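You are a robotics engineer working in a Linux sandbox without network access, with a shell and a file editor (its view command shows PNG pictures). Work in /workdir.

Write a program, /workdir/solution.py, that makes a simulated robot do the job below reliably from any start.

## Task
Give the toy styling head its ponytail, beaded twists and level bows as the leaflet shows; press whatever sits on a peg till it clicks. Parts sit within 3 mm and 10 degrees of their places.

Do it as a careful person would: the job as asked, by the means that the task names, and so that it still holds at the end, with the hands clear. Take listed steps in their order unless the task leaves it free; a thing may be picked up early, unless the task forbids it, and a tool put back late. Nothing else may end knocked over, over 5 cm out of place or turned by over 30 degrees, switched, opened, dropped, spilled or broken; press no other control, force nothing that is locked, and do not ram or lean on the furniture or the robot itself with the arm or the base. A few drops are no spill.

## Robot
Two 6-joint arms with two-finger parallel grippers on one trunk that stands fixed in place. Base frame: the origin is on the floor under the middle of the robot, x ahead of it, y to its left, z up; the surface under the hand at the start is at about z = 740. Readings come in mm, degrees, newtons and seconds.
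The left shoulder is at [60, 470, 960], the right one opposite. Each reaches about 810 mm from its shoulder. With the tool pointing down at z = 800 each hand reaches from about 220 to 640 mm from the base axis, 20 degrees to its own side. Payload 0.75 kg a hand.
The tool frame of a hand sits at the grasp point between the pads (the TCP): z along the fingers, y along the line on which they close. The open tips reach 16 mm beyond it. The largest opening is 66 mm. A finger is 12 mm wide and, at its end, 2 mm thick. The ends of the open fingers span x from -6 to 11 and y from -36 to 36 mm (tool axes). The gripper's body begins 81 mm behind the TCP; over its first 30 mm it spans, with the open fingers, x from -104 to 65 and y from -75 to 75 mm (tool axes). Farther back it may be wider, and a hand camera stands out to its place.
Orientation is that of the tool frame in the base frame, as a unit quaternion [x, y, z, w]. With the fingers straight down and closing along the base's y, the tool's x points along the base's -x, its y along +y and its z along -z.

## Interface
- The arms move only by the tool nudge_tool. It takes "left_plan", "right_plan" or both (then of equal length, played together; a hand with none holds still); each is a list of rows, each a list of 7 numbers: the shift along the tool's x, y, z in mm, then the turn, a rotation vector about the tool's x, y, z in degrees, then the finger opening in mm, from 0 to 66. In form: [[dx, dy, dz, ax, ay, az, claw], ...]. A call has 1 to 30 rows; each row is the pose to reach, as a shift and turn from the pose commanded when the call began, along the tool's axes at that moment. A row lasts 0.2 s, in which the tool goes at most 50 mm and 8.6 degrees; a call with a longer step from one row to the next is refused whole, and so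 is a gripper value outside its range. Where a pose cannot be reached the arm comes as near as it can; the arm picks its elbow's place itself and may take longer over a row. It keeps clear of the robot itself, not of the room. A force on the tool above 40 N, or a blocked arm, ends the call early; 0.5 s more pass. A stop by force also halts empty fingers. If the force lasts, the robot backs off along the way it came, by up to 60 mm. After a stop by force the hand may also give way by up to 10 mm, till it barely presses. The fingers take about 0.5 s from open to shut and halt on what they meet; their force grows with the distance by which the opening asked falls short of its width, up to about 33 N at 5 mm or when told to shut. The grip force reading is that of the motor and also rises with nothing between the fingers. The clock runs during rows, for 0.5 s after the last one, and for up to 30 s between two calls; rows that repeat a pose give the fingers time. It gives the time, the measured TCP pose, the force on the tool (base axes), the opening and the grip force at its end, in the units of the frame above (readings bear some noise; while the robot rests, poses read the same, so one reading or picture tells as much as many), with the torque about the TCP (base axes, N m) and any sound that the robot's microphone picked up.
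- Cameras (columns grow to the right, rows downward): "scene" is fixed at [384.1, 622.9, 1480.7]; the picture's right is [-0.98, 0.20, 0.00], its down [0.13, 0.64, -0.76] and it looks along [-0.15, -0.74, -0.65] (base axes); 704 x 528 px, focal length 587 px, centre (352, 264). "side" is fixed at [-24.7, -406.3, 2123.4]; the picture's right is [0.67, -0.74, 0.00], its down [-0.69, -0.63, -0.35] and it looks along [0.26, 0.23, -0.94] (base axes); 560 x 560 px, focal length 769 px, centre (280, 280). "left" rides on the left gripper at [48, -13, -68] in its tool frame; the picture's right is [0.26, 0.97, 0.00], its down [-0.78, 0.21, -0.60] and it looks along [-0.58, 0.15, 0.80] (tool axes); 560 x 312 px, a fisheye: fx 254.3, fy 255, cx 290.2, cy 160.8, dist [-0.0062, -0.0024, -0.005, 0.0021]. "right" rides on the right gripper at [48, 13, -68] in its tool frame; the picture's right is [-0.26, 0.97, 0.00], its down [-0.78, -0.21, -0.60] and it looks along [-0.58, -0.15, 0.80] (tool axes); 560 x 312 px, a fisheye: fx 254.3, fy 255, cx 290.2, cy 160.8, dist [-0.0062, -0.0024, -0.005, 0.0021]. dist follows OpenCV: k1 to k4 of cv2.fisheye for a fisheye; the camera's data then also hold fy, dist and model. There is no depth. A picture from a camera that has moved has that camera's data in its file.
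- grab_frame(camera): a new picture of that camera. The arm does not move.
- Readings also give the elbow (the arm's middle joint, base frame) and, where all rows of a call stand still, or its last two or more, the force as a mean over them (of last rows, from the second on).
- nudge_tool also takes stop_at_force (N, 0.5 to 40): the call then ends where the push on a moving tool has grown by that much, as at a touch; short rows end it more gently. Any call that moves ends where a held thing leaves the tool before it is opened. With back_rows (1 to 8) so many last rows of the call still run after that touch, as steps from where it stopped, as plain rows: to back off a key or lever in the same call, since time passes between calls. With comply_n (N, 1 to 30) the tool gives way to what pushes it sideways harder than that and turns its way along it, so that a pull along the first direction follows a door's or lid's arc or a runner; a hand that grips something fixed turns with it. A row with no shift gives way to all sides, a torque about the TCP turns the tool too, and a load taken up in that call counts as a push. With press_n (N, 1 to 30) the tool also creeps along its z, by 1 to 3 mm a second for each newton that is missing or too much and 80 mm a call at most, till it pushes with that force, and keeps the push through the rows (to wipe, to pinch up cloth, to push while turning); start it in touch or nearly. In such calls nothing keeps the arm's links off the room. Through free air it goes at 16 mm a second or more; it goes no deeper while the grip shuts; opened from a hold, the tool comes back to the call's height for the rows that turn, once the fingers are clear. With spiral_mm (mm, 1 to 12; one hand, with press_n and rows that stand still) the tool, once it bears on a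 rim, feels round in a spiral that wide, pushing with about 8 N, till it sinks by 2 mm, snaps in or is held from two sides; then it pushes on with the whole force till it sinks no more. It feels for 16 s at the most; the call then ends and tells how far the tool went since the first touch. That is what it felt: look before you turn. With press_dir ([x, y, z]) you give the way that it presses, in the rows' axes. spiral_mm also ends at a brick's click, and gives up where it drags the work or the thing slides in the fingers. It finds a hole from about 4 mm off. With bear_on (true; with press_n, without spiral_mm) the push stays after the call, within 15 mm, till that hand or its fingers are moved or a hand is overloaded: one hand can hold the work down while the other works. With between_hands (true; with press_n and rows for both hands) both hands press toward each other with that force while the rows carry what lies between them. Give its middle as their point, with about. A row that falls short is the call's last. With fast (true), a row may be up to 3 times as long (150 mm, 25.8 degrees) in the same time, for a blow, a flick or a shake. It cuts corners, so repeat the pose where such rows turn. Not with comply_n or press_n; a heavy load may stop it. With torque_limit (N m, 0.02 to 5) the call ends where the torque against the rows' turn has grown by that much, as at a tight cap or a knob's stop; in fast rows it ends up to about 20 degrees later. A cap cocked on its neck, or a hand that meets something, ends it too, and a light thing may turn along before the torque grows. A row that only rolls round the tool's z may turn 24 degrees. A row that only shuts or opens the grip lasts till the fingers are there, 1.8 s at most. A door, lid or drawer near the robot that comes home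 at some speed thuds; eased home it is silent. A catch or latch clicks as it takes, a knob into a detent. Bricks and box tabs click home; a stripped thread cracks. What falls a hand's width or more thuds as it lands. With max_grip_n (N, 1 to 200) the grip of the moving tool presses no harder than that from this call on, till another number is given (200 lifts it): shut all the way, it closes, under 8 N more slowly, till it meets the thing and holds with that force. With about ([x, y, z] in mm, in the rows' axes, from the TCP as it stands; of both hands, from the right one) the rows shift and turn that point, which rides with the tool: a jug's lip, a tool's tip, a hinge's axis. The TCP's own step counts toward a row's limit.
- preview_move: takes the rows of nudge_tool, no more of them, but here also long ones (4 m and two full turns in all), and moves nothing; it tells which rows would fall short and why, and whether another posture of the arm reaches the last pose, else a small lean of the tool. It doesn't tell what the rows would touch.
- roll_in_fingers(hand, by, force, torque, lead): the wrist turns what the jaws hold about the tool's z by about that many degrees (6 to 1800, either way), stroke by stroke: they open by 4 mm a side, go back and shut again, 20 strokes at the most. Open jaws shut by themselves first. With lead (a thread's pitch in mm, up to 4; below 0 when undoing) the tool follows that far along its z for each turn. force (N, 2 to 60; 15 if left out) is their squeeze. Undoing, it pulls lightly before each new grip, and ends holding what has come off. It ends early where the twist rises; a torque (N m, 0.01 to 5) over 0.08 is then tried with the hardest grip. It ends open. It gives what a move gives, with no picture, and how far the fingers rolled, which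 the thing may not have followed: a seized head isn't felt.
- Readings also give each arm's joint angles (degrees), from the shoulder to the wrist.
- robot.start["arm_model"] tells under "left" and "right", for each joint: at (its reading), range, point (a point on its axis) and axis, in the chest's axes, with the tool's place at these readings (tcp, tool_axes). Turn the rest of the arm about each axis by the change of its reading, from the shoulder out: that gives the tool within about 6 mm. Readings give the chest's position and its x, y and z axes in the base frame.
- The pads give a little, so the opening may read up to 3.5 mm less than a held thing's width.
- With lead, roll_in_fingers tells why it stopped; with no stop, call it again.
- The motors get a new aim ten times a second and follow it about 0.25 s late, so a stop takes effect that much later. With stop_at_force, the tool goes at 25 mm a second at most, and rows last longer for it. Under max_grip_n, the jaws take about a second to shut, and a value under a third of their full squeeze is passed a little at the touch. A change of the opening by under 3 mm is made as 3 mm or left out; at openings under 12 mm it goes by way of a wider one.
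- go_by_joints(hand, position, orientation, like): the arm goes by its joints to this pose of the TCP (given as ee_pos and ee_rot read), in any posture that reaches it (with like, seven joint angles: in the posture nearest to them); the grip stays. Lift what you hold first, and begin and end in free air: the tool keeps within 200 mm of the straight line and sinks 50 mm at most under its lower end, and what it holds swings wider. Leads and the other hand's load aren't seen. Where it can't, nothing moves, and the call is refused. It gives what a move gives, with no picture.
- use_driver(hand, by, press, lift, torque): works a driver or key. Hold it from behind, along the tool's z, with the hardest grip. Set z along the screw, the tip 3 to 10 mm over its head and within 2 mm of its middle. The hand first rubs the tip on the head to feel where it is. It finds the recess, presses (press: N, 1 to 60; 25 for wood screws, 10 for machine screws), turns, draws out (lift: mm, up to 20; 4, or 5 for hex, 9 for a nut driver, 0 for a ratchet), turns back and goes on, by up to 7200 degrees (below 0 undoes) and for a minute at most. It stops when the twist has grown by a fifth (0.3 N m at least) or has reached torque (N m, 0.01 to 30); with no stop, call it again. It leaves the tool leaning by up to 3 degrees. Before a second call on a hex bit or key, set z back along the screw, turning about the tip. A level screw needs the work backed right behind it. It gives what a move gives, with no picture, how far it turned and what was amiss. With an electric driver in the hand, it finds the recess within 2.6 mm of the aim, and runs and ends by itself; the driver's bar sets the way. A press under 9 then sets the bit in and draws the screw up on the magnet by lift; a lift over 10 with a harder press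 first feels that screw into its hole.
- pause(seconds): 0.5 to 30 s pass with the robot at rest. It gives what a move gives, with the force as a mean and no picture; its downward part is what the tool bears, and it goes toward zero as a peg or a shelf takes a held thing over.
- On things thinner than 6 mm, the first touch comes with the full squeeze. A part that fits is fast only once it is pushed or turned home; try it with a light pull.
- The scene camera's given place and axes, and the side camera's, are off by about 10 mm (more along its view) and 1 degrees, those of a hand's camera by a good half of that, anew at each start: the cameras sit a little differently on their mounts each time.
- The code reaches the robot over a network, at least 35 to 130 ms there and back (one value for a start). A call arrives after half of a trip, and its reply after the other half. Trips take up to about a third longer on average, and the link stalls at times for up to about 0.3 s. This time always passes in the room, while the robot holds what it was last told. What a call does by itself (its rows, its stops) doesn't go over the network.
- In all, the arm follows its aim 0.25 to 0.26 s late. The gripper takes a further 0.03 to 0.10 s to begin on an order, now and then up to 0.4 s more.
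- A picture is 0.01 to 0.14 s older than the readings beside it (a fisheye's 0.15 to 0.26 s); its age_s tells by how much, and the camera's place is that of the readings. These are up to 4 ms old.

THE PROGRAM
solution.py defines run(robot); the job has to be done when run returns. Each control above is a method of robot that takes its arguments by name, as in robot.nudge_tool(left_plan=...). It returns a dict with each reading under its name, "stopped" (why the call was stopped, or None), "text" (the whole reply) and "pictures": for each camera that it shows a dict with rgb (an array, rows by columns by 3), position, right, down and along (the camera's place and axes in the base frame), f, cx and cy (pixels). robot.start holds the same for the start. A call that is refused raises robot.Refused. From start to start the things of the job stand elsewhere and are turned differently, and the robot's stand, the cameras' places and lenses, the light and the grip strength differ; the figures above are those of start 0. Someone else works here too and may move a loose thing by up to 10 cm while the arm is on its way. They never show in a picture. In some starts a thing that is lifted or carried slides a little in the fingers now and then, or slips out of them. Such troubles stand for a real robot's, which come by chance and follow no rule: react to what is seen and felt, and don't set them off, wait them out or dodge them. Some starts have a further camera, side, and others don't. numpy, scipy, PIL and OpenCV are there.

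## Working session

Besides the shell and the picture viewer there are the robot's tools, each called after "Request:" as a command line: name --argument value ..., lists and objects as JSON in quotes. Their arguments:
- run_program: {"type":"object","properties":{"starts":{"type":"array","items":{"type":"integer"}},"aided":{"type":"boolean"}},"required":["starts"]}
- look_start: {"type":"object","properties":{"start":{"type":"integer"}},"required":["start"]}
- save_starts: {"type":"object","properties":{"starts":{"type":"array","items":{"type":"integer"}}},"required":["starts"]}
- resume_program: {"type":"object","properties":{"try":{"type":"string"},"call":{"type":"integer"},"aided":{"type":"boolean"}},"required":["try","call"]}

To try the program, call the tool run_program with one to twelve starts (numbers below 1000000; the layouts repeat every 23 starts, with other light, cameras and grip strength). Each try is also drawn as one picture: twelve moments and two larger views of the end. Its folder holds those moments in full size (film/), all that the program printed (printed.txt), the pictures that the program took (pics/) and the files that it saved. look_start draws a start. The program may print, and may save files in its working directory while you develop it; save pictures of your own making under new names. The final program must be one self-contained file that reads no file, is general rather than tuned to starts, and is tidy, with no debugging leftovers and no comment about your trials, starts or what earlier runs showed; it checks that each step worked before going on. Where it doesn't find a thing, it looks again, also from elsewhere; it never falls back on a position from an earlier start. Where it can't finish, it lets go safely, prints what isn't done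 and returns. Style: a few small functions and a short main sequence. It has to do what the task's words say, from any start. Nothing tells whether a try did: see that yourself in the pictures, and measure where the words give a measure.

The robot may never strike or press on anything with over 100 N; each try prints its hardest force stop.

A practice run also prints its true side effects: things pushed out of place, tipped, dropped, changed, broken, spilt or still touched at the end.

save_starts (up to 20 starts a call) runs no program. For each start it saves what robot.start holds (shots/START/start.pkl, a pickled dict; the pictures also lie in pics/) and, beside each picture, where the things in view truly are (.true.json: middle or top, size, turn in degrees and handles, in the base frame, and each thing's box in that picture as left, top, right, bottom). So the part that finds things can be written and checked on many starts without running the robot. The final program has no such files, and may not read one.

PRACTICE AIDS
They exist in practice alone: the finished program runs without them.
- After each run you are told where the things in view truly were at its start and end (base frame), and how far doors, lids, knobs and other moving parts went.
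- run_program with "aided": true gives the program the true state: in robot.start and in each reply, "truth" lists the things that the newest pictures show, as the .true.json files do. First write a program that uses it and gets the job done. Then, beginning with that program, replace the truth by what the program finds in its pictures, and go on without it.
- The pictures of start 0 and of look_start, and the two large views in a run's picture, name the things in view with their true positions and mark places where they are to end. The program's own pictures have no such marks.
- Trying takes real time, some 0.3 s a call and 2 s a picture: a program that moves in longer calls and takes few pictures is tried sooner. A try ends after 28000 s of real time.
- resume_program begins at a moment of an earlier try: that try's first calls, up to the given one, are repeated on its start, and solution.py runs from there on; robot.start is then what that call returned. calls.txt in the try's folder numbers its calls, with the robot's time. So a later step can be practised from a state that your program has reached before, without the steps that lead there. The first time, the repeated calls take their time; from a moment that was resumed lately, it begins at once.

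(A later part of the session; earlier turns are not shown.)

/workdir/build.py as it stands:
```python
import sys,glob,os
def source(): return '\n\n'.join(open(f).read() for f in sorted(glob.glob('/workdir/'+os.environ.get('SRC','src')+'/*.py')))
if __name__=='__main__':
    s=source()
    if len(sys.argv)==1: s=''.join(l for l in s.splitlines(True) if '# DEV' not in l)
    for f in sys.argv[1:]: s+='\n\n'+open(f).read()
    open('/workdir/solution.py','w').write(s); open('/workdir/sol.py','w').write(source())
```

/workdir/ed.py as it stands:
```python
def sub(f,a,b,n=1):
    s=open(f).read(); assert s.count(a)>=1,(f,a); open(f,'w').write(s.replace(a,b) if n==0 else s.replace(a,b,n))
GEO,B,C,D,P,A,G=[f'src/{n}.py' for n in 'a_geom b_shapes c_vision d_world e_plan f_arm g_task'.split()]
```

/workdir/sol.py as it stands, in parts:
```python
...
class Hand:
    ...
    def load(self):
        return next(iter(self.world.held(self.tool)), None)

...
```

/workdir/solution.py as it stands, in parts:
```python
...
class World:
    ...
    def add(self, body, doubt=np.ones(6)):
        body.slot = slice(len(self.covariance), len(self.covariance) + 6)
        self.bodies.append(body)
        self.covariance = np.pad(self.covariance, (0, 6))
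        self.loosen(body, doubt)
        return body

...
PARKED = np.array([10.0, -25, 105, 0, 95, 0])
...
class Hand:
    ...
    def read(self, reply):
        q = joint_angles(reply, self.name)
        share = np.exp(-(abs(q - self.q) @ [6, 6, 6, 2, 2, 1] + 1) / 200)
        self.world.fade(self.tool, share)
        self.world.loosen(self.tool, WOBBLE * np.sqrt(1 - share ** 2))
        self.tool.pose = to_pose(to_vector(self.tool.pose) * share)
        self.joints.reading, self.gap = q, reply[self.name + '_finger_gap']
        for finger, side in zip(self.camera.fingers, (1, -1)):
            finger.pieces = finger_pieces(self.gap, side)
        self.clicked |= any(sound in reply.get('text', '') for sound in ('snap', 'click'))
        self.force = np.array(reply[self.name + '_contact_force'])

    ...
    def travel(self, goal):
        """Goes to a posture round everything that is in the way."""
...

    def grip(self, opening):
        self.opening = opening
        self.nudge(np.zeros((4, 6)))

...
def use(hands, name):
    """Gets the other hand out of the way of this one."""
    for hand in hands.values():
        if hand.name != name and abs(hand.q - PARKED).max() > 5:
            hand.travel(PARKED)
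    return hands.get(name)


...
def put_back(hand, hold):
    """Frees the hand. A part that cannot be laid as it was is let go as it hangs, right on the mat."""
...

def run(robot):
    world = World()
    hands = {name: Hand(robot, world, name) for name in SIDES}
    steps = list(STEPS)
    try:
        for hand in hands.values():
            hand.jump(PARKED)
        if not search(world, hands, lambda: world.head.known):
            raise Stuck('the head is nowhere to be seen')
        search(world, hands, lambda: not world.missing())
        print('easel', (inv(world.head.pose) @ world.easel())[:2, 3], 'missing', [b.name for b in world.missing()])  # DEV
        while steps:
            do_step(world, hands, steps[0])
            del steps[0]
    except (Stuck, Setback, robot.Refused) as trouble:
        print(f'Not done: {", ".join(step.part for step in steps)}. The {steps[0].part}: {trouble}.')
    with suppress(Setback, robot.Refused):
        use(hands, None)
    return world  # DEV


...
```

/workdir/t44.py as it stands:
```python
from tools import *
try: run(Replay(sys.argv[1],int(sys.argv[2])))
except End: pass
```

Request:
run_program --starts '[1001,970958,781163,824968,478244,961677,70316,580733,468309,775507]'

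```text
start 1001: the program ran to its end; ended at 836 s after 488 calls; force stops 0; side effects: none; picture: runs/032_start1001/film.png
truly, at the start (base frame, mm): pink toy scrunchie middle [429.0, -286.0, 747.0], turned 30.0 degrees; yellow ponytail ring middle [586.0, 168.0, 746.0], turned 82.0 degrees; white hair bead middle [529.0, -310.0, 748.0], turned 121.0 degrees; purple hair bead middle [425.0, -226.0, 748.0], turned 92.0 degrees; white hair bead middle [567.0, -166.0, 748.0], turned 109.0 degrees; purple hair bead middle [342.0, -117.0, 748.0], turned -164.0 degrees; ponytail stem middle [568.0, 93.0, 751.0], turned 12.0 degrees; curly hair puff middle [521.0, -234.0, 763.0], turned -122.0 degrees; pink banded hair twist middle [359.0, 219.0, 750.0], turned -103.0 degrees; pink ball bobble middle [513.0, 103.0, 751.0], turned -27.0 degrees; blue banded hair twist middle [304.0, -344.0, 750.0], turned -10.0 degrees; blue ball bobble middle [596.0, -59.0, 751.0], turned 43.0 degrees; green toy bow middle [360.0, -205.0, 748.0], turned 4.0 degrees; green toy bow middle [448.0, -356.0, 748.0], turned 52.0 degrees
truly, at the end (base frame, mm): pink toy scrunchie middle [479.0, -51.0, 916.0], turned -166.0 degrees; yellow ponytail ring middle [479.0, -52.0, 930.0], turned 38.0 degrees; white hair bead middle [489.0, -114.0, 899.0], turned -103.0 degrees; purple hair bead middle [491.0, -125.0, 909.0], turned -180.0 degrees; white hair bead middle [489.0, 12.0, 899.0], turned -150.0 degrees; purple hair bead middle [491.0, 23.0, 909.0], turned -68.0 degrees; ponytail stem middle [478.0, -51.0, 928.0], turned 45.0 degrees; curly hair puff middle [478.0, -51.0, 968.0], turned 147.0 degrees; pink banded hair twist middle [490.0, 15.0, 903.0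], turned 123.0 degrees; pink ball bobble middle [494.0, 39.0, 924.0], turned 126.0 degrees; blue banded hair twist middle [490.0, -117.0, 903.0], turned -138.0 degrees; blue ball bobble middle [494.0, -141.0, 924.0], turned -124.0 degrees; green toy bow middle [430.0, -84.0, 879.0], turned -51.0 degrees; green toy bow middle [430.0, -18.0, 879.0], turned 52.0 degrees; floral chest drawer middle [448.0, 547.0, 780.0], turned -87.0 degrees; gold drawer knob middle [353.0, 567.0, 749.0], turned -90.0 degrees
calls 488 real 744 cpu 62

start 970958: the program ran to its end; ended at 856 s after 523 calls; force stops 0; side effects: none; picture: runs/032_start970958/film.png
truly, at the start (base frame, mm): pink toy scrunchie middle [401.0, -258.0, 747.0], turned -68.0 degrees; yellow ponytail ring middle [385.0, 160.0, 746.0], turned 78.0 degrees; white hair bead middle [535.0, -264.0, 748.0], turned -170.0 degrees; purple hair bead middle [536.0, 33.0, 748.0], turned -48.0 degrees; white hair bead middle [415.0, 27.0, 748.0], turned 72.0 degrees; purple hair bead middle [493.0, -266.0, 748.0], turned -141.0 degrees; ponytail stem middle [463.0, 197.0, 751.0], turned 124.0 degrees; curly hair puff middle [325.0, -360.0, 763.0], turned 168.0 degrees; pink banded hair twist middle [349.0, -52.0, 750.0], turned 156.0 degrees; pink ball bobble middle [641.0, 187.0, 751.0], turned 133.0 degrees; blue banded hair twist middle [567.0, -322.0, 750.0], turned 0.0 degrees; blue ball bobble middle [512.0, -366.0, 751.0], turned -122.0 degrees; green toy bow middle [327.0, -108.0, 748.0], turned 172.0 degrees; green toy bow middle [380.0, -159.0, 748.0], turned -130.0 degrees
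truly, at the end (base frame, mm): pink toy scrunchie middle [479.0, -101.0, 916.0], turned 111.0 degrees; yellow ponytail ring middle [478.0, -101.0, 930.0], turned -41.0 degrees; white hair bead middle [489.0, -164.0, 899.0], turned -5.0 degrees; purple hair bead middle [492.0, -27.0, 909.0], turned 62.0 degrees; white hair bead middle [489.0, -38.0, 899.0], turned -167.0 degrees; purple hair bead middle [491.0, -175.0, 909.0], turned -6.0 degrees; ponytail stem middle [478.0, -101.0, 928.0], turned 60.0 degrees; curly hair puff middle [478.0, -101.0, 968.0], turned 33.0 degrees; pink banded hair twist middle [490.0, -35.0, 903.0], turned 104.0 degrees; pink ball bobble middle [494.0, -11.0, 924.0], turned -31.0 degrees; blue banded hair twist middle [490.0, -167.0, 903.0], turned -171.0 degrees; blue ball bobble middle [494.0, -191.0, 924.0], turned -106.0 degrees; green toy bow middle [430.0, -68.0, 879.0], turned -128.0 degrees; green toy bow middle [430.0, -134.0, 879.0], turned 128.0 degrees; floral chest drawer middle [448.0, 497.0, 780.0], turned -87.0 degrees; gold drawer knob middle [353.0, 517.0, 749.0], turned -90.0 degrees
calls 523 real 801 cpu 60

start 781163: the program ran to its end; ended at 774 s after 466 calls; force stops 1, the hardest at 40 N; side effects: none; picture: runs/032_start781163/film.png
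truly, at the start (base frame, mm): pink toy scrunchie middle [299.0, 30.0, 747.0], turned -16.0 degrees; yellow ponytail ring middle [366.0, -32.0, 746.0], turned -141.0 degrees; white hair bead middle [276.0, -87.0, 748.0], turned 155.0 degrees; purple hair bead middle [302.0, -144.0, 748.0], turned 174.0 degrees; white hair bead middle [436.0, -11.0, 748.0], turned -93.0 degrees; purple hair bead middle [288.0, -33.0, 748.0], turned 131.0 degrees; ponytail stem middle [521.0, -249.0, 751.0], turned -89.0 degrees; curly hair puff middle [511.0, -325.0, 763.0], turned -100.0 degrees; pink banded hair twist middle [417.0, 119.0, 750.0], turned -105.0 degrees; pink ball bobble middle [327.0, -97.0, 751.0], turned -47.0 degrees; blue banded hair twist middle [347.0, -251.0, 750.0], turned -141.0 degrees; blue ball bobble middle [446.0, -368.0, 751.0], turned 21.0 degrees; green toy bow middle [539.0, -183.0, 748.0], turned 37.0 degrees; green toy bow middle [355.0, -333.0, 748.0], turned 147.0 degrees
truly, at the end (base frame, mm): pink toy scrunchie middle [428.0, -151.0, 916.0], turned -151.0 degrees; yellow ponytail ring middle [428.0, -150.0, 930.0], turned -155.0 degrees; white hair bead middle [439.0, -214.0, 899.0], turned 143.0 degrees; purple hair bead middle [441.0, -225.0, 909.0], turned 59.0 degrees; white hair bead middle [440.0, -88.0, 899.0], turned -42.0 degrees; purple hair bead middle [441.0, -77.0, 909.0], turned -54.0 degrees; ponytail stem middle [428.0, -151.0, 928.0], turned 46.0 degrees; curly hair puff middle [428.0, -151.0, 968.0], turned -24.0 degrees; pink banded hair twist middle [440.0, -85.0, 903.0], turned 171.0 degrees; pink ball bobble middle [444.0, -61.0, 924.0], turned 57.0 degrees; blue banded hair twist middle [440.0, -217.0, 903.0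], turned -124.0 degrees; blue ball bobble middle [444.0, -241.0, 924.0], turned 48.0 degrees; green toy bow middle [380.0, -184.0, 879.0], turned 128.0 degrees; green toy bow middle [380.0, -118.0, 879.0], turned -128.0 degrees; floral chest drawer middle [398.0, 447.0, 780.0], turned -87.0 degrees; gold drawer knob middle [303.0, 467.0, 749.0], turned -90.0 degrees
calls 466 real 720 cpu 65

start 824968: the program ran to its end; ended at 701 s after 449 calls; force stops 0; side effects: none; picture: runs/032_start824968/film.png
truly, at the start (base frame, mm): pink toy scrunchie middle [265.0, -75.0, 747.0], turned 134.0 degrees; yellow ponytail ring middle [309.0, 221.0, 746.0], turned -120.0 degrees; white hair bead middle [505.0, -223.0, 748.0], turned -169.0 degrees; purple hair bead middle [308.0, 109.0, 748.0], turned -87.0 degrees; white hair bead middle [488.0, 135.0, 748.0], turned 52.0 degrees; purple hair bead middle [307.0, -272.0, 748.0], turned 114.0 degrees; ponytail stem middle [431.0, 189.0, 751.0], turned -155.0 degrees; curly hair puff middle [408.0, -154.0, 763.0], turned -121.0 degrees; pink banded hair twist middle [578.0, 273.0, 750.0], turned 33.0 degrees; pink ball bobble middle [279.0, 156.0, 751.0], turned 15.0 degrees; blue banded hair twist middle [337.0, 81.0, 750.0], turned 144.0 degrees; blue ball bobble middle [557.0, -88.0, 751.0], turned -94.0 degrees; green toy bow middle [365.0, 200.0, 748.0], turned -104.0 degrees; green toy bow middle [438.0, -243.0, 748.0], turned -25.0 degrees
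truly, at the end (base frame, mm): pink toy scrunchie middle [429.0, -1.0, 916.0], turned 88.0 degrees; yellow ponytail ring middle [427.0, -1.0, 930.0], turned 14.0 degrees; white hair bead middle [439.0, -64.0, 899.0], turned -5.0 degrees; purple hair bead middle [441.0, 73.0, 909.0], turned -54.0 degrees; white hair bead middle [439.0, 62.0, 899.0], turned -149.0 degrees; purple hair bead middle [441.0, -75.0, 909.0], turned 174.0 degrees; ponytail stem middle [428.0, -1.0, 928.0], turned -14.0 degrees; curly hair puff middle [428.0, -1.0, 968.0], turned 118.0 degrees; pink banded hair twist middle [440.0, 65.0, 903.0], turned 170.0 degrees; pink ball bobble middle [444.0, 89.0, 924.0], turned -19.0 degrees; blue banded hair twist middle [440.0, -67.0, 903.0], turned -122.0 degrees; blue ball bobble middle [444.0, -91.0, 924.0], turned 134.0 degrees; green toy bow middle [380.0, 32.0, 879.0], turned -128.0 degrees; green toy bow middle [380.0, -34.0, 879.0], turned -51.0 degrees; white round brick middle [288.0, -561.0, 752.0], turned 84.0 degrees; floral chest drawer middle [398.0, 597.0, 780.0], turned -87.0 degrees
calls 449 real 655 cpu 50

start 478244: the program ran to its end; ended at 1083 s after 592 calls; force stops 0; side effects: none; picture: runs/032_start478244/film.png
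truly, at the start (base frame, mm): pink toy scrunchie middle [406.0, -210.0, 747.0], turned -171.0 degrees; yellow ponytail ring middle [440.0, 64.0, 746.0], turned 93.0 degrees; white hair bead middle [403.0, -297.0, 748.0], turned 143.0 degrees; purple hair bead middle [614.0, 134.0, 748.0], turned 92.0 degrees; white hair bead middle [351.0, 125.0, 748.0], turned -2.0 degrees; purple hair bead middle [463.0, -319.0, 748.0], turned 33.0 degrees; ponytail stem middle [588.0, 46.0, 751.0], turned -34.0 degrees; curly hair puff middle [573.0, -226.0, 763.0], turned 136.0 degrees; pink banded hair twist middle [583.0, -23.0, 750.0], turned -15.0 degrees; pink ball bobble middle [476.0, 14.0, 751.0], turned -168.0 degrees; blue banded hair twist middle [453.0, -399.0, 750.0], turned 173.0 degrees; blue ball bobble middle [370.0, 6.0, 751.0], turned -129.0 degrees; green toy bow middle [350.0, -102.0, 748.0], turned 28.0 degrees; green toy bow middle [289.0, -53.0, 748.0], turned 113.0 degrees
truly, at the end (base frame, mm): pink toy scrunchie middle [478.0, -101.0, 916.0], turned 69.0 degrees; yellow ponytail ring middle [477.0, -101.0, 930.0], turned 152.0 degrees; white hair bead middle [489.0, -164.0, 899.0], turned -145.0 degrees; purple hair bead middle [491.0, -27.0, 909.0], turned 169.0 degrees; white hair bead middle [489.0, -38.0, 899.0], turned -59.0 degrees; purple hair bead middle [491.0, -175.0, 909.0], turned 127.0 degrees; ponytail stem middle [478.0, -101.0, 928.0], turned 160.0 degrees; curly hair puff middle [478.0, -101.0, 968.0], turned 45.0 degrees; pink banded hair twist middle [490.0, -35.0, 903.0], turned -173.0 degrees; pink ball bobble middle [494.0, -11.0, 924.0], turned -62.0 degrees; blue banded hair twist middle [490.0, -167.0, 903.0], turned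 -137.0 degrees; blue ball bobble middle [494.0, -191.0, 924.0], turned 148.0 degrees; green toy bow middle [430.0, -134.0, 879.0], turned -52.0 degrees; green toy bow middle [430.0, -68.0, 879.0], turned 52.0 degrees; floral chest drawer middle [448.0, 497.0, 780.0], turned -87.0 degrees; gold drawer knob middle [353.0, 517.0, 749.0], turned -90.0 degrees
calls 592 real 966 cpu 146

start 961677: the program ran to its end; ended at 816 s after 500 calls; force stops 0; side effects: none; picture: runs/032_start961677/film.png
truly, at the start (base frame, mm): pink toy scrunchie middle [327.0, -355.0, 747.0], turned 97.0 degrees; yellow ponytail ring middle [316.0, -191.0, 746.0], turned -83.0 degrees; white hair bead middle [462.0, -364.0, 748.0], turned -8.0 degrees; purple hair bead middle [299.0, 107.0, 748.0], turned -12.0 degrees; white hair bead middle [255.0, -59.0, 748.0], turned -142.0 degrees; purple hair bead middle [350.0, -245.0, 748.0], turned -167.0 degrees; ponytail stem middle [381.0, 28.0, 751.0], turned -150.0 degrees; curly hair puff middle [479.0, -291.0, 763.0], turned -54.0 degrees; pink banded hair twist middle [601.0, 115.0, 750.0], turned -148.0 degrees; pink ball bobble middle [511.0, -50.0, 751.0], turned -136.0 degrees; blue banded hair twist middle [521.0, -451.0, 750.0], turned 12.0 degrees; blue ball bobble middle [256.0, -383.0, 751.0], turned -114.0 degrees; green toy bow middle [440.0, 45.0, 748.0], turned -95.0 degrees; green toy bow middle [505.0, -204.0, 748.0], turned -14.0 degrees; leaflet middle [687.0, -276.0, 873.0], turned -90.0 degrees
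truly, at the end (base frame, mm): pink toy scrunchie middle [428.0, -151.0, 916.0], turned 39.0 degrees; yellow ponytail ring middle [428.0, -151.0, 930.0], turned 143.0 degrees; white hair bead middle [440.0, -214.0, 899.0], turned 6.0 degrees; purple hair bead middle [441.0, -77.0, 909.0], turned -111.0 degrees; white hair bead middle [439.0, -88.0, 899.0], turned 9.0 degrees; purple hair bead middle [441.0, -225.0, 909.0], turned -14.0 degrees; ponytail stem middle [428.0, -151.0, 928.0], turned 60.0 degrees; curly hair puff middle [428.0, -151.0, 968.0], turned -68.0 degrees; pink banded hair twist middle [440.0, -85.0, 903.0], turned 103.0 degrees; pink ball bobble middle [444.0, -61.0, 924.0], turned -42.0 degrees; blue banded hair twist middle [440.0, -217.0, 903.0], turned 180.0 degrees; blue ball bobble middle [444.0, -241.0, 924.0], turned -71.0 degrees; green toy bow middle [380.0, -118.0, 879.0], turned 51.0 degrees; green toy bow middle [380.0, -184.0, 879.0], turned -52.0 degrees; floral chest drawer middle [398.0, 447.0, 780.0], turned -87.0 degrees; gold drawer knob middle [303.0, 467.0, 749.0], turned -90.0 degrees
calls 500 real 768 cpu 71

start 70316: the program ran to its end; ended at 865 s after 515 calls; force stops 0; side effects: none; picture: runs/032_start70316/film.png
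truly, at the start (base frame, mm): pink toy scrunchie middle [406.0, -210.0, 747.0], turned -171.0 degrees; yellow ponytail ring middle [440.0, 64.0, 746.0], turned 93.0 degrees; white hair bead middle [403.0, -297.0, 748.0], turned 143.0 degrees; purple hair bead middle [614.0, 134.0, 748.0], turned 92.0 degrees; white hair bead middle [351.0, 125.0, 748.0], turned -2.0 degrees; purple hair bead middle [463.0, -319.0, 748.0], turned 33.0 degrees; ponytail stem middle [588.0, 46.0, 751.0], turned -34.0 degrees; curly hair puff middle [573.0, -226.0, 763.0], turned 136.0 degrees; pink banded hair twist middle [583.0, -23.0, 750.0], turned -15.0 degrees; pink ball bobble middle [476.0, 14.0, 751.0], turned -168.0 degrees; blue banded hair twist middle [453.0, -399.0, 750.0], turned 173.0 degrees; blue ball bobble middle [370.0, 6.0, 751.0], turned -129.0 degrees; green toy bow middle [350.0, -102.0, 748.0], turned 28.0 degrees; green toy bow middle [289.0, -53.0, 748.0], turned 113.0 degrees
truly, at the end (base frame, mm): pink toy scrunchie middle [478.0, -101.0, 916.0], turned 68.0 degrees; yellow ponytail ring middle [478.0, -100.0, 930.0], turned 161.0 degrees; white hair bead middle [489.0, -38.0, 899.0], turned -48.0 degrees; purple hair bead middle [491.0, -27.0, 909.0], turned 171.0 degrees; white hair bead middle [489.0, -164.0, 899.0], turned -165.0 degrees; purple hair bead middle [491.0, -175.0, 909.0], turned 157.0 degrees; ponytail stem middle [478.0, -101.0, 928.0], turned 28.0 degrees; curly hair puff middle [478.0, -101.0, 968.0], turned 46.0 degrees; pink banded hair twist middle [490.0, -35.0, 903.0], turned 130.0 degrees; pink ball bobble middle [494.0, -11.0, 924.0], turned -62.0 degrees; blue banded hair twist middle [490.0, -167.0, 903.0], turned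 -138.0 degrees; blue ball bobble middle [494.0, -191.0, 924.0], turned 148.0 degrees; green toy bow middle [430.0, -134.0, 879.0], turned -51.0 degrees; green toy bow middle [430.0, -68.0, 879.0], turned 52.0 degrees; floral chest drawer middle [448.0, 497.0, 780.0], turned -87.0 degrees; gold drawer knob middle [353.0, 517.0, 749.0], turned -90.0 degrees
calls 515 real 771 cpu 90

start 580733: the program ran to its end; ended at 726 s after 463 calls; force stops 0; side effects: none; picture: runs/032_start580733/film.png
truly, at the start (base frame, mm): pink toy scrunchie middle [282.0, 19.0, 747.0], turned -44.0 degrees; yellow ponytail ring middle [524.0, 52.0, 746.0], turned -1.0 degrees; white hair bead middle [276.0, -353.0, 748.0], turned -135.0 degrees; purple hair bead middle [283.0, 130.0, 748.0], turned 40.0 degrees; white hair bead middle [471.0, -187.0, 748.0], turned -46.0 degrees; purple hair bead middle [263.0, -169.0, 748.0], turned 16.0 degrees; ponytail stem middle [361.0, 161.0, 751.0], turned -56.0 degrees; curly hair puff middle [480.0, -26.0, 763.0], turned 56.0 degrees; pink banded hair twist middle [369.0, 82.0, 750.0], turned 164.0 degrees; pink ball bobble middle [556.0, 122.0, 751.0], turned -5.0 degrees; blue banded hair twist middle [462.0, -368.0, 750.0], turned 50.0 degrees; blue ball bobble middle [442.0, -299.0, 751.0], turned -112.0 degrees; green toy bow middle [365.0, 33.0, 748.0], turned -168.0 degrees; green toy bow middle [200.0, -220.0, 748.0], turned -155.0 degrees; grooved mirror post middle [453.0, 472.0, 790.0], turned 90.0 degrees; floral chest drawer middle [348.0, 497.0, 780.0], turned -87.0 degrees
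truly, at the end (base frame, mm): pink toy scrunchie middle [378.0, -101.0, 916.0], turned -62.0 degrees; yellow ponytail ring middle [378.0, -102.0, 930.0], turned -1.0 degrees; white hair bead middle [389.0, -164.0, 899.0], turned -94.0 degrees; purple hair bead middle [391.0, -27.0, 909.0], turned -33.0 degrees; white hair bead middle [390.0, -38.0, 899.0], turned 104.0 degrees; purple hair bead middle [391.0, -175.0, 909.0], turned 169.0 degrees; ponytail stem middle [378.0, -101.0, 928.0], turned -152.0 degrees; curly hair puff middle [378.0, -101.0, 968.0], turned 71.0 degrees; pink banded hair twist middle [390.0, -35.0, 903.0], turned 123.0 degrees; pink ball bobble middle [394.0, -11.0, 924.0], turned 134.0 degrees; blue banded hair twist middle [390.0, -167.0, 903.0], turned -123.0 degrees; blue ball bobble middle [394.0, -191.0, 924.0], turned -113.0 degrees; green toy bow middle [330.0, -68.0, 879.0], turned 52.0 degrees; green toy bow middle [330.0, -134.0, 879.0], turned 128.0 degrees; white two-by-two brick middle [307.0, -664.0, 752.0], turned 86.0 degrees; white round brick middle [238.0, -661.0, 752.0], turned 84.0 degrees
calls 463 real 681 cpu 70

start 468309: the program ran to its end; ended at 748 s after 460 calls; force stops 0; side effects: none; picture: runs/032_start468309/film.png
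truly, at the start (base frame, mm): pink toy scrunchie middle [282.0, 19.0, 747.0], turned -44.0 degrees; yellow ponytail ring middle [524.0, 52.0, 746.0], turned -1.0 degrees; white hair bead middle [276.0, -353.0, 748.0], turned -135.0 degrees; purple hair bead middle [283.0, 130.0, 748.0], turned 40.0 degrees; white hair bead middle [471.0, -187.0, 748.0], turned -46.0 degrees; purple hair bead middle [263.0, -169.0, 748.0], turned 16.0 degrees; ponytail stem middle [361.0, 161.0, 751.0], turned -56.0 degrees; curly hair puff middle [480.0, -26.0, 763.0], turned 56.0 degrees; pink banded hair twist middle [369.0, 82.0, 750.0], turned 164.0 degrees; pink ball bobble middle [556.0, 122.0, 751.0], turned -5.0 degrees; blue banded hair twist middle [462.0, -368.0, 750.0], turned 50.0 degrees; blue ball bobble middle [442.0, -299.0, 751.0], turned -112.0 degrees; green toy bow middle [365.0, 33.0, 748.0], turned -168.0 degrees; green toy bow middle [200.0, -220.0, 748.0], turned -155.0 degrees; grooved mirror post middle [453.0, 472.0, 790.0], turned 90.0 degrees; floral chest drawer middle [348.0, 497.0, 780.0], turned -87.0 degrees
truly, at the end (base frame, mm): pink toy scrunchie middle [377.0, -101.0, 916.0], turned 78.0 degrees; yellow ponytail ring middle [379.0, -102.0, 930.0], turned -1.0 degrees; white hair bead middle [389.0, -38.0, 899.0], turned 60.0 degrees; purple hair bead middle [391.0, -27.0, 909.0], turned -33.0 degrees; white hair bead middle [389.0, -164.0, 899.0], turned 72.0 degrees; purple hair bead middle [391.0, -175.0, 909.0], turned 167.0 degrees; ponytail stem middle [378.0, -101.0, 928.0], turned 60.0 degrees; curly hair puff middle [378.0, -101.0, 968.0], turned 71.0 degrees; pink banded hair twist middle [390.0, -35.0, 903.0], turned 123.0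 degrees; pink ball bobble middle [394.0, -11.0, 924.0], turned 135.0 degrees; blue banded hair twist middle [390.0, -167.0, 903.0], turned -104.0 degrees; blue ball bobble middle [394.0, -191.0, 924.0], turned -112.0 degrees; green toy bow middle [330.0, -68.0, 879.0], turned 51.0 degrees; green toy bow middle [330.0, -134.0, 879.0], turned 129.0 degrees; floral chest drawer middle [348.0, 497.0, 780.0], turned -87.0 degrees; grooved mirror post middle [453.0, 472.0, 790.0], turned 90.0 degrees
calls 460 real 705 cpu 79

start 775507: the program ran to its end; ended at 731 s after 464 calls; force stops 0; side effects: none; picture: runs/032_start775507/film.png
truly, at the start (base frame, mm): pink toy scrunchie middle [278.0, -184.0, 747.0], turned 68.0 degrees; yellow ponytail ring middle [527.0, 144.0, 746.0], turned -120.0 degrees; white hair bead middle [374.0, -63.0, 748.0], turned 153.0 degrees; purple hair bead middle [358.0, 131.0, 748.0], turned -152.0 degrees; white hair bead middle [287.0, 200.0, 748.0], turned -21.0 degrees; purple hair bead middle [524.0, 18.0, 748.0], turned -157.0 degrees; ponytail stem middle [351.0, 194.0, 751.0], turned 30.0 degrees; curly hair puff middle [471.0, -282.0, 763.0], turned -149.0 degrees; pink banded hair twist middle [330.0, 334.0, 750.0], turned 137.0 degrees; pink ball bobble middle [301.0, 81.0, 751.0], turned 42.0 degrees; blue banded hair twist middle [371.0, -138.0, 750.0], turned -10.0 degrees; blue ball bobble middle [539.0, -102.0, 751.0], turned 71.0 degrees; green toy bow middle [509.0, 216.0, 748.0], turned 0.0 degrees; green toy bow middle [246.0, -262.0, 748.0], turned -49.0 degrees; grooved mirror post middle [503.0, 622.0, 790.0], turned 90.0 degrees; floral chest drawer middle [398.0, 647.0, 780.0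], turned -87.0 degrees
truly, at the end (base frame, mm): pink toy scrunchie middle [428.0, 50.0, 916.0], turned -141.0 degrees; yellow ponytail ring middle [428.0, 48.0, 930.0], turned -87.0 degrees; purple hair bead middle [441.0, 123.0, 909.0], turned 40.0 degrees; white hair bead middle [439.0, -14.0, 899.0], turned 174.0 degrees; purple hair bead middle [441.0, -25.0, 909.0], turned 45.0 degrees; ponytail stem middle [428.0, 49.0, 928.0], turned -31.0 degrees; curly hair puff middle [428.0, 49.0, 968.0], turned 167.0 degrees; pink banded hair twist middle [440.0, 115.0, 903.0], turned 122.0 degrees; pink ball bobble middle [444.0, 139.0, 924.0], turned 78.0 degrees; blue banded hair twist middle [440.0, -17.0, 903.0], turned -123.0 degrees; blue ball bobble middle [444.0, -41.0, 924.0], turned 18.0 degrees; green toy bow middle [380.0, 82.0, 879.0], turned -128.0 degrees; green toy bow middle [380.0, 16.0, 879.0], turned -52.0 degrees; white round brick middle [288.0, -511.0, 752.0], turned 84.0 degrees; white two-by-two brick middle [357.0, -514.0, 752.0], turned 86.0 degrees; white one-by-two brick middle [286.0, -564.0, 752.0], turned -89.0 degrees
calls 464 real 670 cpu 63
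```

```bash
cd /workdir && for d in runs/032_*; do echo "== $d"; grep -E "^#|: the|: some|: there|Not done|stroke cost|route" $d/notes.txt | cut -c1-170; done; grep -B3 -A4 "^# " runs/032_start781163/notes.txt | cut -c1-400
```

```text
== runs/032_start1001
bow: the part is no longer where it was
bow: the part is no longer where it was
== runs/032_start468309
scrunchie: the part is no longer where it was
   route -5.1
== runs/032_start478244
pink twist: the part is no longer where it was
== runs/032_start580733
stem: the part is no longer where it was
   stroke cost 8.5
   route -4.7
== runs/032_start70316
   route -1.0
white bead: the part is no longer where it was
== runs/032_start775507
ring: the part is no longer where it was
== runs/032_start781163
white bead: the part is no longer where it was
# 416 nudge  the force on the tool passed its limit at 40 N (the reading
   route -3.2
   route -3.7
== runs/032_start824968
== runs/032_start961677
   route -1.5
== runs/032_start970958
pink bobble: the part does not go onto its pin
   fit 0.92 0.69 lined -0.9,0.2,11.6 (0.5,-0.2,8.4 p0.4,-0.3,4.3 down 1.0,-0.6,3.9 10N(11) 0.6,-0.6,2.1 tool [ 0.8  0.3 -2. ]
   left 0.98 0.91 [-0.2 -0.   0.1  0.6  0.4  0.7]
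bow right 24.5 tilt -51 relay # 406
# 416 nudge  the force on the tool passed its limit at 40 N (the reading
   at [-1.3 -0.7 -0.5] fit 0.82 gap -4.8 held 0.76 [-2.   0.2  3.3] [-2.  2. -1.]
   route -3.2
   left 0.96 1.00 [ 1.3 -2.3 -0.   0.1  0.   8.3]
bow right 2.0 tilt 28  # 427
```

View /workdir/runs/032_start775507/film.png

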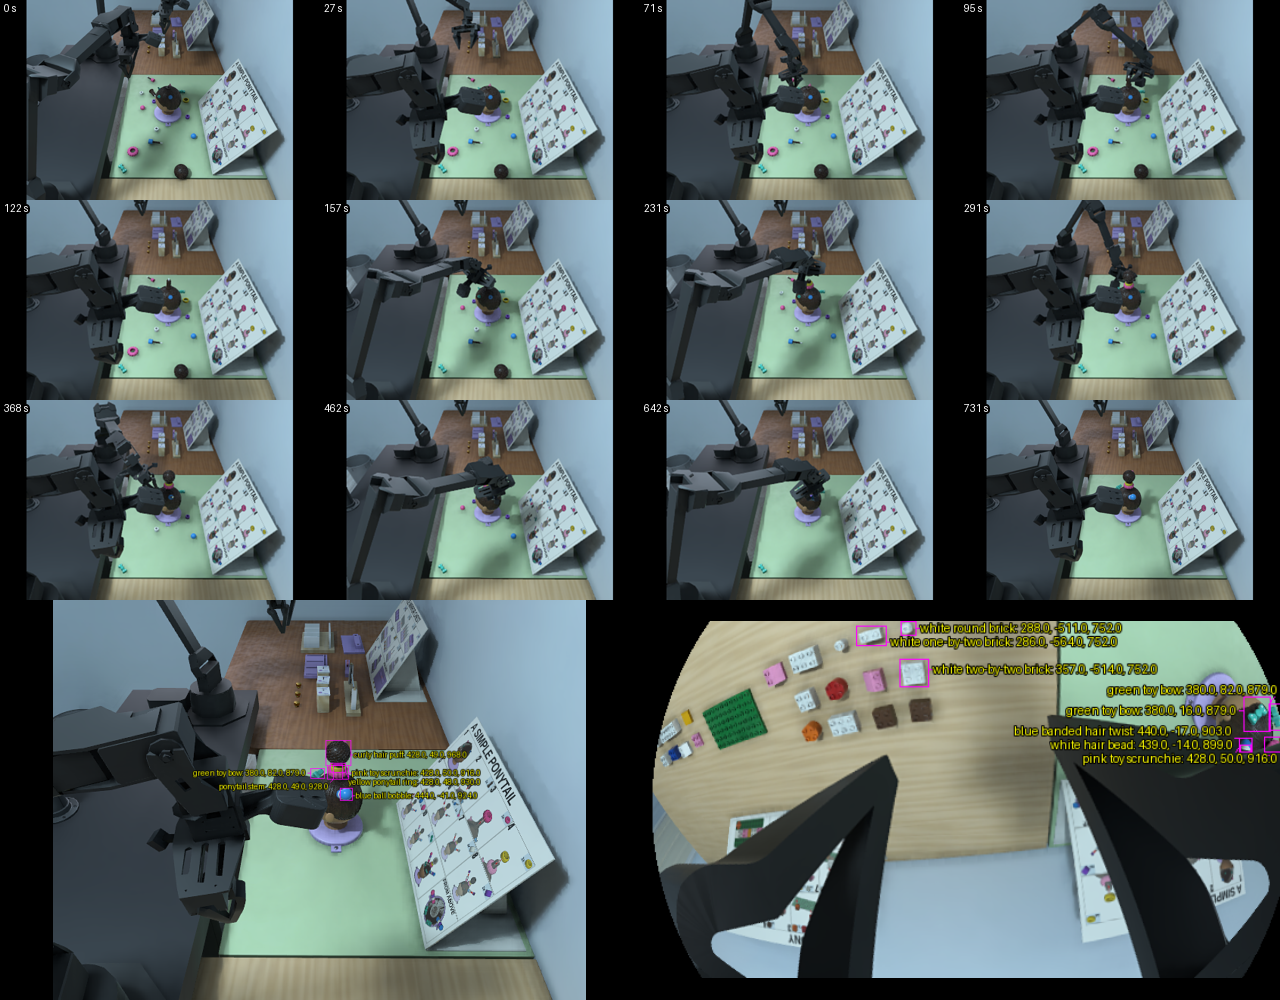

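```bash
cd /workdir && python3 - <<'E'
import pickle,numpy as np
L=pickle.load(open('runs/032_start781163/log.pkl','rb'))
for i in range(405,424):
    n,kw,r=L[i]
    print(i,n,r.get('right_ee_pos'),r.get('right_contact_force'),r.get('right_ft_torque'),r.get('right_finger_gap'),[round(x) for x in r.get('right_joint angles',[])],(kw.get('right_plan') or [[]])[-1][-1:] )
print(L[416][2]['stopped'])
E
grep -n -A8 "^bow" runs/032_start781163/notes.txt | cut -c1-200; ls runs/032_start781163/pics | tail -30 | tr '\n' ' '
```

```text
405 nudge_tool [351.7, -99.7, 917.0] [0.7, -0.7, -6.7] [0.15, -0.07, 0.2] 50.0 [71, 38, 0, 79, -52, 90, 119] [50.0]
406 grab_frame None None None None [] []
407 nudge_tool [415.4, -105.1, 1122.7] [1.2, 1.9, 5.4] [-0.2, 0.12, 0.02] 35.9 [41, 10, 0, 71, 14, 69, 2] [36.0]
408 nudge_tool [546.1, -216.4, 823.2] [2.2, 0.8, 3.2] [0.02, -0.04, -0.1] 35.9 [12, 41, 0, 92, 75, 48, -109] [36.0]
409 nudge_tool [530.5, -219.6, 791.7] [1.2, -0.4, 3.1] [0.0, 0.04, 0.15] 35.9 [12, 44, 0, 94, 75, 48, -109] [36.0]
410 grab_frame None None None None [] []
411 nudge_tool [532.6, -202.1, 776.0] [-10.0, -2.9, 6.1] [0.09, 0.08, 0.21] 35.9 [14, 47, 0, 91, 76, 47, -108] [36.0]
412 grab_frame None None None None [] []
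413 nudge_tool [541.2, -187.9, 763.5] [-12.9, -5.6, 9.5] [-0.22, -0.03, 0.02] 35.4 [16, 50, 0, 88, 77, 47, -108] [36.0]
414 nudge_tool [539.9, -184.9, 763.7] [11.7, 1.9, -9.7] [0.16, 0.09, 0.12] 35.9 [16, 50, 0, 88, 77, 46, -108] [36.0]
415 grab_frame None None None None [] []
416 nudge_tool [539.9, -181.8, 770.1] [-6.8, -1.2, 3.4] [-0.11, -0.03, -0.19] 12.2 [16, 49, 0, 88, 77, 46, -108] [0.0]
417 go_by_joints [539.4, -181.8, 769.9] [-0.9, 0.6, -2.2] [-0.16, -0.1, -0.02] 12.2 [16, 49, 0, 88, 77, 47, -108] []
418 nudge_tool [532.2, -214.7, 797.5] [12.2, 2.8, -9.2] [-0.09, -0.05, -0.22] 12.2 [13, 43, 0, 93, 75, 49, -109] [0.0]
419 grab_frame None None None None [] []
420 nudge_tool [299.6, -32.1, 983.1] [1.3, 2.1, 3.1] [-0.13, -0.13, -0.1] 12.2 [43, 15, 0, 108, 81, 53, -145] [0.0]
421 nudge_tool [244.0, -84.2, 794.4] [1.6, 1.0, 3.4] [-0.03, -0.01, 0.08] 12.2 [43, 34, 0, 117, 81, 53, -145] [0.0]
422 grab_frame None None None None [] []
423 nudge_tool [231.1, -54.6, 771.6] [-4.2, -6.7, 5.7] [0.01, 0.1, 0.12] 12.2 [47, 40, 0, 114, 89, 52, -149] [0.0]
stopped in row 1 (right hand): the force on the tool passed its limit at 40 N (the readings are from after the stop); the commanded pose is now the measured one
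52:bow right 1.5 tilt 0  # 382
53-   at [-0.4 -0.   1. ] fit 0.87 gap 0.1 held 0.90 [-0.7 -0.   0.8] [ 1. -1.  0.]
54-   fit 0.92 0.69 lined -0.9,0.2,11.6 (0.5,-0.2,8.4 p0.4,-0.3,4.3 down 1.0,-0.6,3.9 10N(11) 0.6,-0.6,2.1 tool [ 0.8  0.3 -2. ]
55-   left 0.98 0.91 [-0.2 -0.   0.1  0.6  0.4  0.7]
56:bow right 24.5 tilt -51 relay # 406
57-# 416 nudge  the force on the tool passed its limit at 40 N (the reading
58-   at [-1.3 -0.7 -0.5] fit 0.82 gap -4.8 held 0.76 [-2.   0.2  3.3] [-2.  2. -1.]
59-   route -3.2
60-   left 0.96 1.00 [ 1.3 -2.3 -0.   0.1  0.   8.3]
61:bow right 2.0 tilt 28  # 427
62-   route -3.7
63-   at [ 0.4 -0.2  1.2] fit 0.98 gap 0.1 held 0.99 [-0.6 -0.2  1.1] [ 1. -0.  0.]
64-   fit 0.99 0.61 lined 1.7,-0.0,12.0 (3.0,-0.2,9.2 X3.1,-0.2,9.2 (-1.3,2.4,10.4 X-1.1,2.3,10.4 (-0.9,-0.5,9.6 X-0.8,-0.5,9.6 down 0.8,-0.4,3.4 30N(34) 0.2,-0.5,-1.6 tool [-0.2  0.4  1.3]
65-   left 0.96 0.94 [-0.2 -0.   0.1  0.2 -0.3  0.2]
445_right.json 445_right.png 454_right.json 454_right.png 459_right.json 459_right.png 461_right.json 461_right.png 464_right.json 464_right.png 468_right.json 468_right.png 471_right.json 471_right.png 476_right.json 476_right.png 480_right.json 480_right.png 482_right.json 482_right.png 485_right.json 485_right.png 488_right.json 488_right.png 490_right.json 490_right.png 492_right.json 492_right.png 516_right.json 516_right.png 
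```

```bash
cd /workdir && grep -l "slipped" runs/*/notes.txt runs/*/printed.txt; grep -H "swivel" runs/*/notes.txt | tail; grep -h "^# " runs/0[23]*/notes.txt | sed 's/^# [0-9]* //' | cut -c1-90 | sort | uniq -c | sort -rn | head; grep -B6 -A6 "does not go" runs/032_start970958/notes.txt | cut -c1-420; grep -A12 "^bow" runs/032_start1001/notes.txt | cut -c1-200
```

```text
runs/015_start4/notes.txt
runs/020_start52/notes.txt
runs/019_start45/notes.txt:   swivel 0.35 0.87 54.0
runs/019_start45/notes.txt:   swivel 0.35 0.45 -12.0
runs/019_start45/notes.txt:   swivel 0.56 0.66 -12.0
runs/019_start45/notes.txt:   swivel 0.48 0.49 -18.0
runs/019_start45/notes.txt:   swivel 0.38 0.39 -12.0
runs/019_start45/notes.txt:   swivel 0.37 0.42 -30.0
runs/020_start68/notes.txt:   swivel 0.56 0.82 24.0
runs/022_start51/notes.txt:   swivel 1.0 -42
runs/023_start68/notes.txt:   swivel 0.98 48
runs/031_start1040/notes.txt:   swivel 0.88 24
      4 nudge  the force on the tool passed its limit at 40 N (the reading
      3 nudge None left hand out of reach, approached as far as the arm can: row 1 (row 1: the arm
      2 nudge None left hand out of reach, approached as far as the arm can: row 3 (row 3: the arm
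      2 nudge None left hand out of reach, approached as far as the arm can: row 2 (row 2: the arm
      1 nudge  the held thing left the tool
   at [ 0.9 -0.1  1.1] fit 1.00 gap -0.6 held 1.00 [ 0.6 -0.6  0.5] [ 1. -2.  0.]
   fit 1.00 0.00 lined 0.2,-0.5,29.6 (-1.4,-1.1,20.4 X-0.9,-0.9,20.2 q1.2,0.7,11.9 down -0.4,-0.9,2.3 tool [ 0.7 -0.9 -2.3]
   left 1.00 1.00 [-0.2  0.2  0.1 -0.1 -1.6 -0. ]
pink bobble left 0.6 tilt 36  # 368
   at [ 0.2 -0.4 -0.9] fit 0.98 gap -1.2 held 0.98 [-0.2  0.4  0.1] [-0.  0. -0.]
   fit 1.00 0.00 lined -0.7,-0.4,11.1 (-0.8,-3.7,10.7 X-0.9,-4.2,10.4 (0.5,-0.1,8.6 X0.7,1.5,5.5 q0.7,0.9,2.6 down 1.0,0.6,3.0 34N(30) 0.1,0.1,-1.0
pink bobble: the part does not go onto its pin
   left 0.99 1.00 [-2.  -1.3  0.  -0.  -0.   0. ]
pink bobble left 0.3 tilt 28  # 409
   at [ 0.6 -0.5 -0.1] fit 0.99 gap -1.2 held 0.99 [-0.5 -0.1  0.2] [ 0. -0.  0.]
   fit 0.96 0.00 lined -0.5,-0.7,11.6 (-4.1,1.2,9.3 X-4.9,1.6,8.8 down -0.4,-0.4,2.1 20N(18) -0.4,0.5,0.3 tool [ 0.7  0.1 -0.7]
   left 0.97 0.94 [-0.1  0.   0.1 -0.2 -0.3  0. ]
blue bobble right 0.2 tilt 28  # 436
bow right 4.6 tilt 0 relay # 418
   at [ 0.4 -0.6 -0.1] fit 0.96 gap 0.0 held 0.95 [ 0.1 -0.1  0.5] [ 0. -1. -0.]
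   left 0.99 1.03 [-2.5 -0.6  0.   0.   0.  -3. ]
bow left 1.4 tilt 28  # 434
   at [0.  0.7 0.3] fit 1.00 gap 0.0 held 1.00 [-0.2  0.   0.7] [0. 0. 0.]
   fit 1.00 0.55 lined 0.8,-0.4,11.6 (-1.9,0.7,10.3 X-2.0,0.7,10.3 down -0.3,0.2,2.4 10N(17) 0.0,-0.1,1.7 tool [ 0.9  0.  -1.8]
   left 0.96 0.93 [-0.  -0.1  0.1  0.3 -0.1  0.2]
bow right 1.6 tilt 28  # 460
bow: the part is no longer where it was
bow right 1.3 tilt 28  # 463
bow: the part is no longer where it was
bow right 1.3 tilt 36  # 467
   at [ 0.7 -0.1  0.8] fit 0.99 gap 0.0 held 1.00 [-0.2  0.2  0.6] [0. 1. 0.]
   fit 1.00 0.67 lined -0.3,0.7,10.4 down -0.5,-0.0,3.5 tool [ 2.5  0.2 -2.8]
   left 0.93 0.93 [-0.2 -0.1  0.1 -0.  -0.3  0.2]
```

```bash
cd /workdir && python3 build.py && wc -l solution.py && awk 'length>120{print FILENAME": "FNR": "length}' solution.py; grep -n "DEV\|print(\|open(\|pickle" solution.py; python3 -m pyflakes solution.py 2>&1 | head; python3 - <<'E'
import ast,collections,re
s=open('/workdir/solution.py').read(); t=ast.parse(s)
loads=collections.Counter(); stores=set()
for n in ast.walk(t):
    if isinstance(n,ast.Name): (loads.update([n.id]) if isinstance(n.ctx,ast.Load) else stores.add(n.id))
    elif isinstance(n,ast.Attribute): (loads.update(['.'+n.attr]) if isinstance(n.ctx,ast.Load) else stores.add('.'+n.attr))
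    elif isinstance(n,(ast.FunctionDef,ast.ClassDef)): stores.add(n.name)
print([x for x in stores if not loads[x] and not loads['.'+x]])
for f in ast.walk(t):
    if isinstance(f,ast.FunctionDef):
        L={n.id for n in ast.walk(f) if isinstance(n,ast.Name) and isinstance(n.ctx,ast.Load)}
        S={n.id for n in ast.walk(f) if isinstance(n,ast.Name) and isinstance(n.ctx,ast.Store)}|{a.arg for a in f.args.args}
        u=S-L-{'_','self'}
        if u or f.end_lineno-f.lineno>26: print(f.name,u,f.end_lineno-f.lineno)
E
grep -n -B3 "def line_up" solution.py
```

```text
1554 solution.py
1531:            print(f'{step.part}: {setback}')
1552:        print(f'Not done: {", ".join(step.part for step in steps)}. The {steps[0].part}: {trouble}.')
python3.13: No module named pyflakes
['.force', '_']
observe set() 27
1420-        at = (inv(self.carrier.place() @ self.seat) @ self.part.place())[:3, 3]
1421-        return at[:2], at[2]
1422-
1423:    def line_up(self, from_the_sides):
```

```bash
cd /workdir && python3 - <<'E'
from ed import *
sub(A,"""self.force = np.array(reply[self.name + '_contact_force'])""","""self.force = np.array(reply[self.name + '_contact_force'])  # DEV""")
sub(G,"""def run(robot):""",'''def withdraw(hand):
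    """Puts down what the hand still holds, and parks it."""
    with suppress(Setback, hand.robot.Refused):
        if hand.load:
            put_back(hand, hand.load.shape.holds[0])
        hand.park()


def run(robot):''')
sub(G,"""    with suppress(Setback, robot.Refused):
        use(hands, None)
""","""    for hand in hands.values():
        withdraw(hand)
""")
sub(G,"""        if hand.name != name and abs(hand.q - PARKED).max() > 5:
            hand.travel(PARKED)
    return hands.get(name)""","""        if hand.name != name:
            hand.park()
    return hands[name]""")
sub(A,"""    def grip(self, opening):""","""    def park(self):
        if abs(self.q - PARKED).max() > 5:
            self.travel(PARKED)

    def grip(self, opening):""")
E
python3 t44.py 32:824968 1000 | tail -4; python3 build.py && cp solution.py final_033.py && rm -rf src_033 && cp -r src src_033 && python3 -c "import ast;ast.parse(open('solution.py').read())" && sed -n '/^# -* the job/,$p' solution.py; python3 -c "
import random; random.seed(9033); print([random.randint(2000,999999) for _ in range(12)])"
```

```text
bow right 1.8 tilt 20  # 422
   at [ 0.8 -0.9 -1.1] fit 0.99 gap -0.2 held 1.00 [-0.1  0.2 -0. ] [0. 0. 1.]
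   fit 0.99 0.56 lined 0.1,-1.8,11.4 down -0.1,0.1,1.8 tool [ 0.7  0.  -1.9]
   left 0.95 0.97 [ 0.2 -0.1  0.1 -0.2 -0.2  0.2]
# ---------------------------------------------------------------- the job

def choose(world, carrier, step, failed):
    """Which part to take for a step, how, and where to put it down on the way; None if none can be taken."""
    plans = [(part, *plan_carry(world, part, carrier, step, failed))
             for part in world.held(None) if part.name == step.part]
    return min((plan for plan in plans if plan[1].cost < np.inf), key=lambda plan: plan[1].cost, default=None)


def check_seated(world, hands, part):
    if not search(world, hands, lambda: (part.fit or 0) > SEEN):
        world.lose(part)
        raise Setback('the part is not to be seen on its pin')


def do_step(world, hands, step):
    carrier = next(thing for thing in world.things if thing.name == step.onto)
    failed = []
    for _ in range(16):
        plan = search(world, hands, lambda: choose(world, carrier, step, failed))
        if not plan:
            raise Stuck('it is nowhere to be seen, or out of reach')
        part, take, spot = plan
        hand, tool = hands[take.hand], part.pose @ take.tool
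        try:
            pick(use(hands, take.hand), part, take)
            if spot is None:
                Fitting(hand, take.hold, carrier, step).run()
                return check_seated(world, hands, part)
            put_down(hand, take.hold, [spot])
        except (Setback, hand.robot.Refused) as setback:
            print(f'{step.part}: {setback}')
            failed.append(tool)
            if hand.load:
                put_back(hand, take.hold)
    raise Stuck('it kept going wrong')


def withdraw(hand):
    """Puts down what the hand still holds, and parks it."""
    with suppress(Setback, hand.robot.Refused):
        if hand.load:
            put_back(hand, hand.load.shape.holds[0])
        hand.park()


def run(robot):
    world = World()
    hands = {name: Hand(robot, world, name) for name in SIDES}
    steps = list(STEPS)
    try:
        for hand in hands.values():
            hand.jump(PARKED)
        if not search(world, hands, lambda: world.head.known):
            raise Stuck('the head is nowhere to be seen')
        search(world, hands, lambda: not world.missing())
        while steps:
            do_step(world, hands, steps[0])
            del steps[0]
    except (Stuck, Setback, robot.Refused) as trouble:
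        print(f'Not done: {", ".join(step.part for step in steps)}. The {steps[0].part}: {trouble}.')
    for hand in hands.values():
        withdraw(hand)
[381494, 161925, 426451, 283906, 250519, 685322, 349305, 635016, 91775, 438521, 700995, 896074]
```

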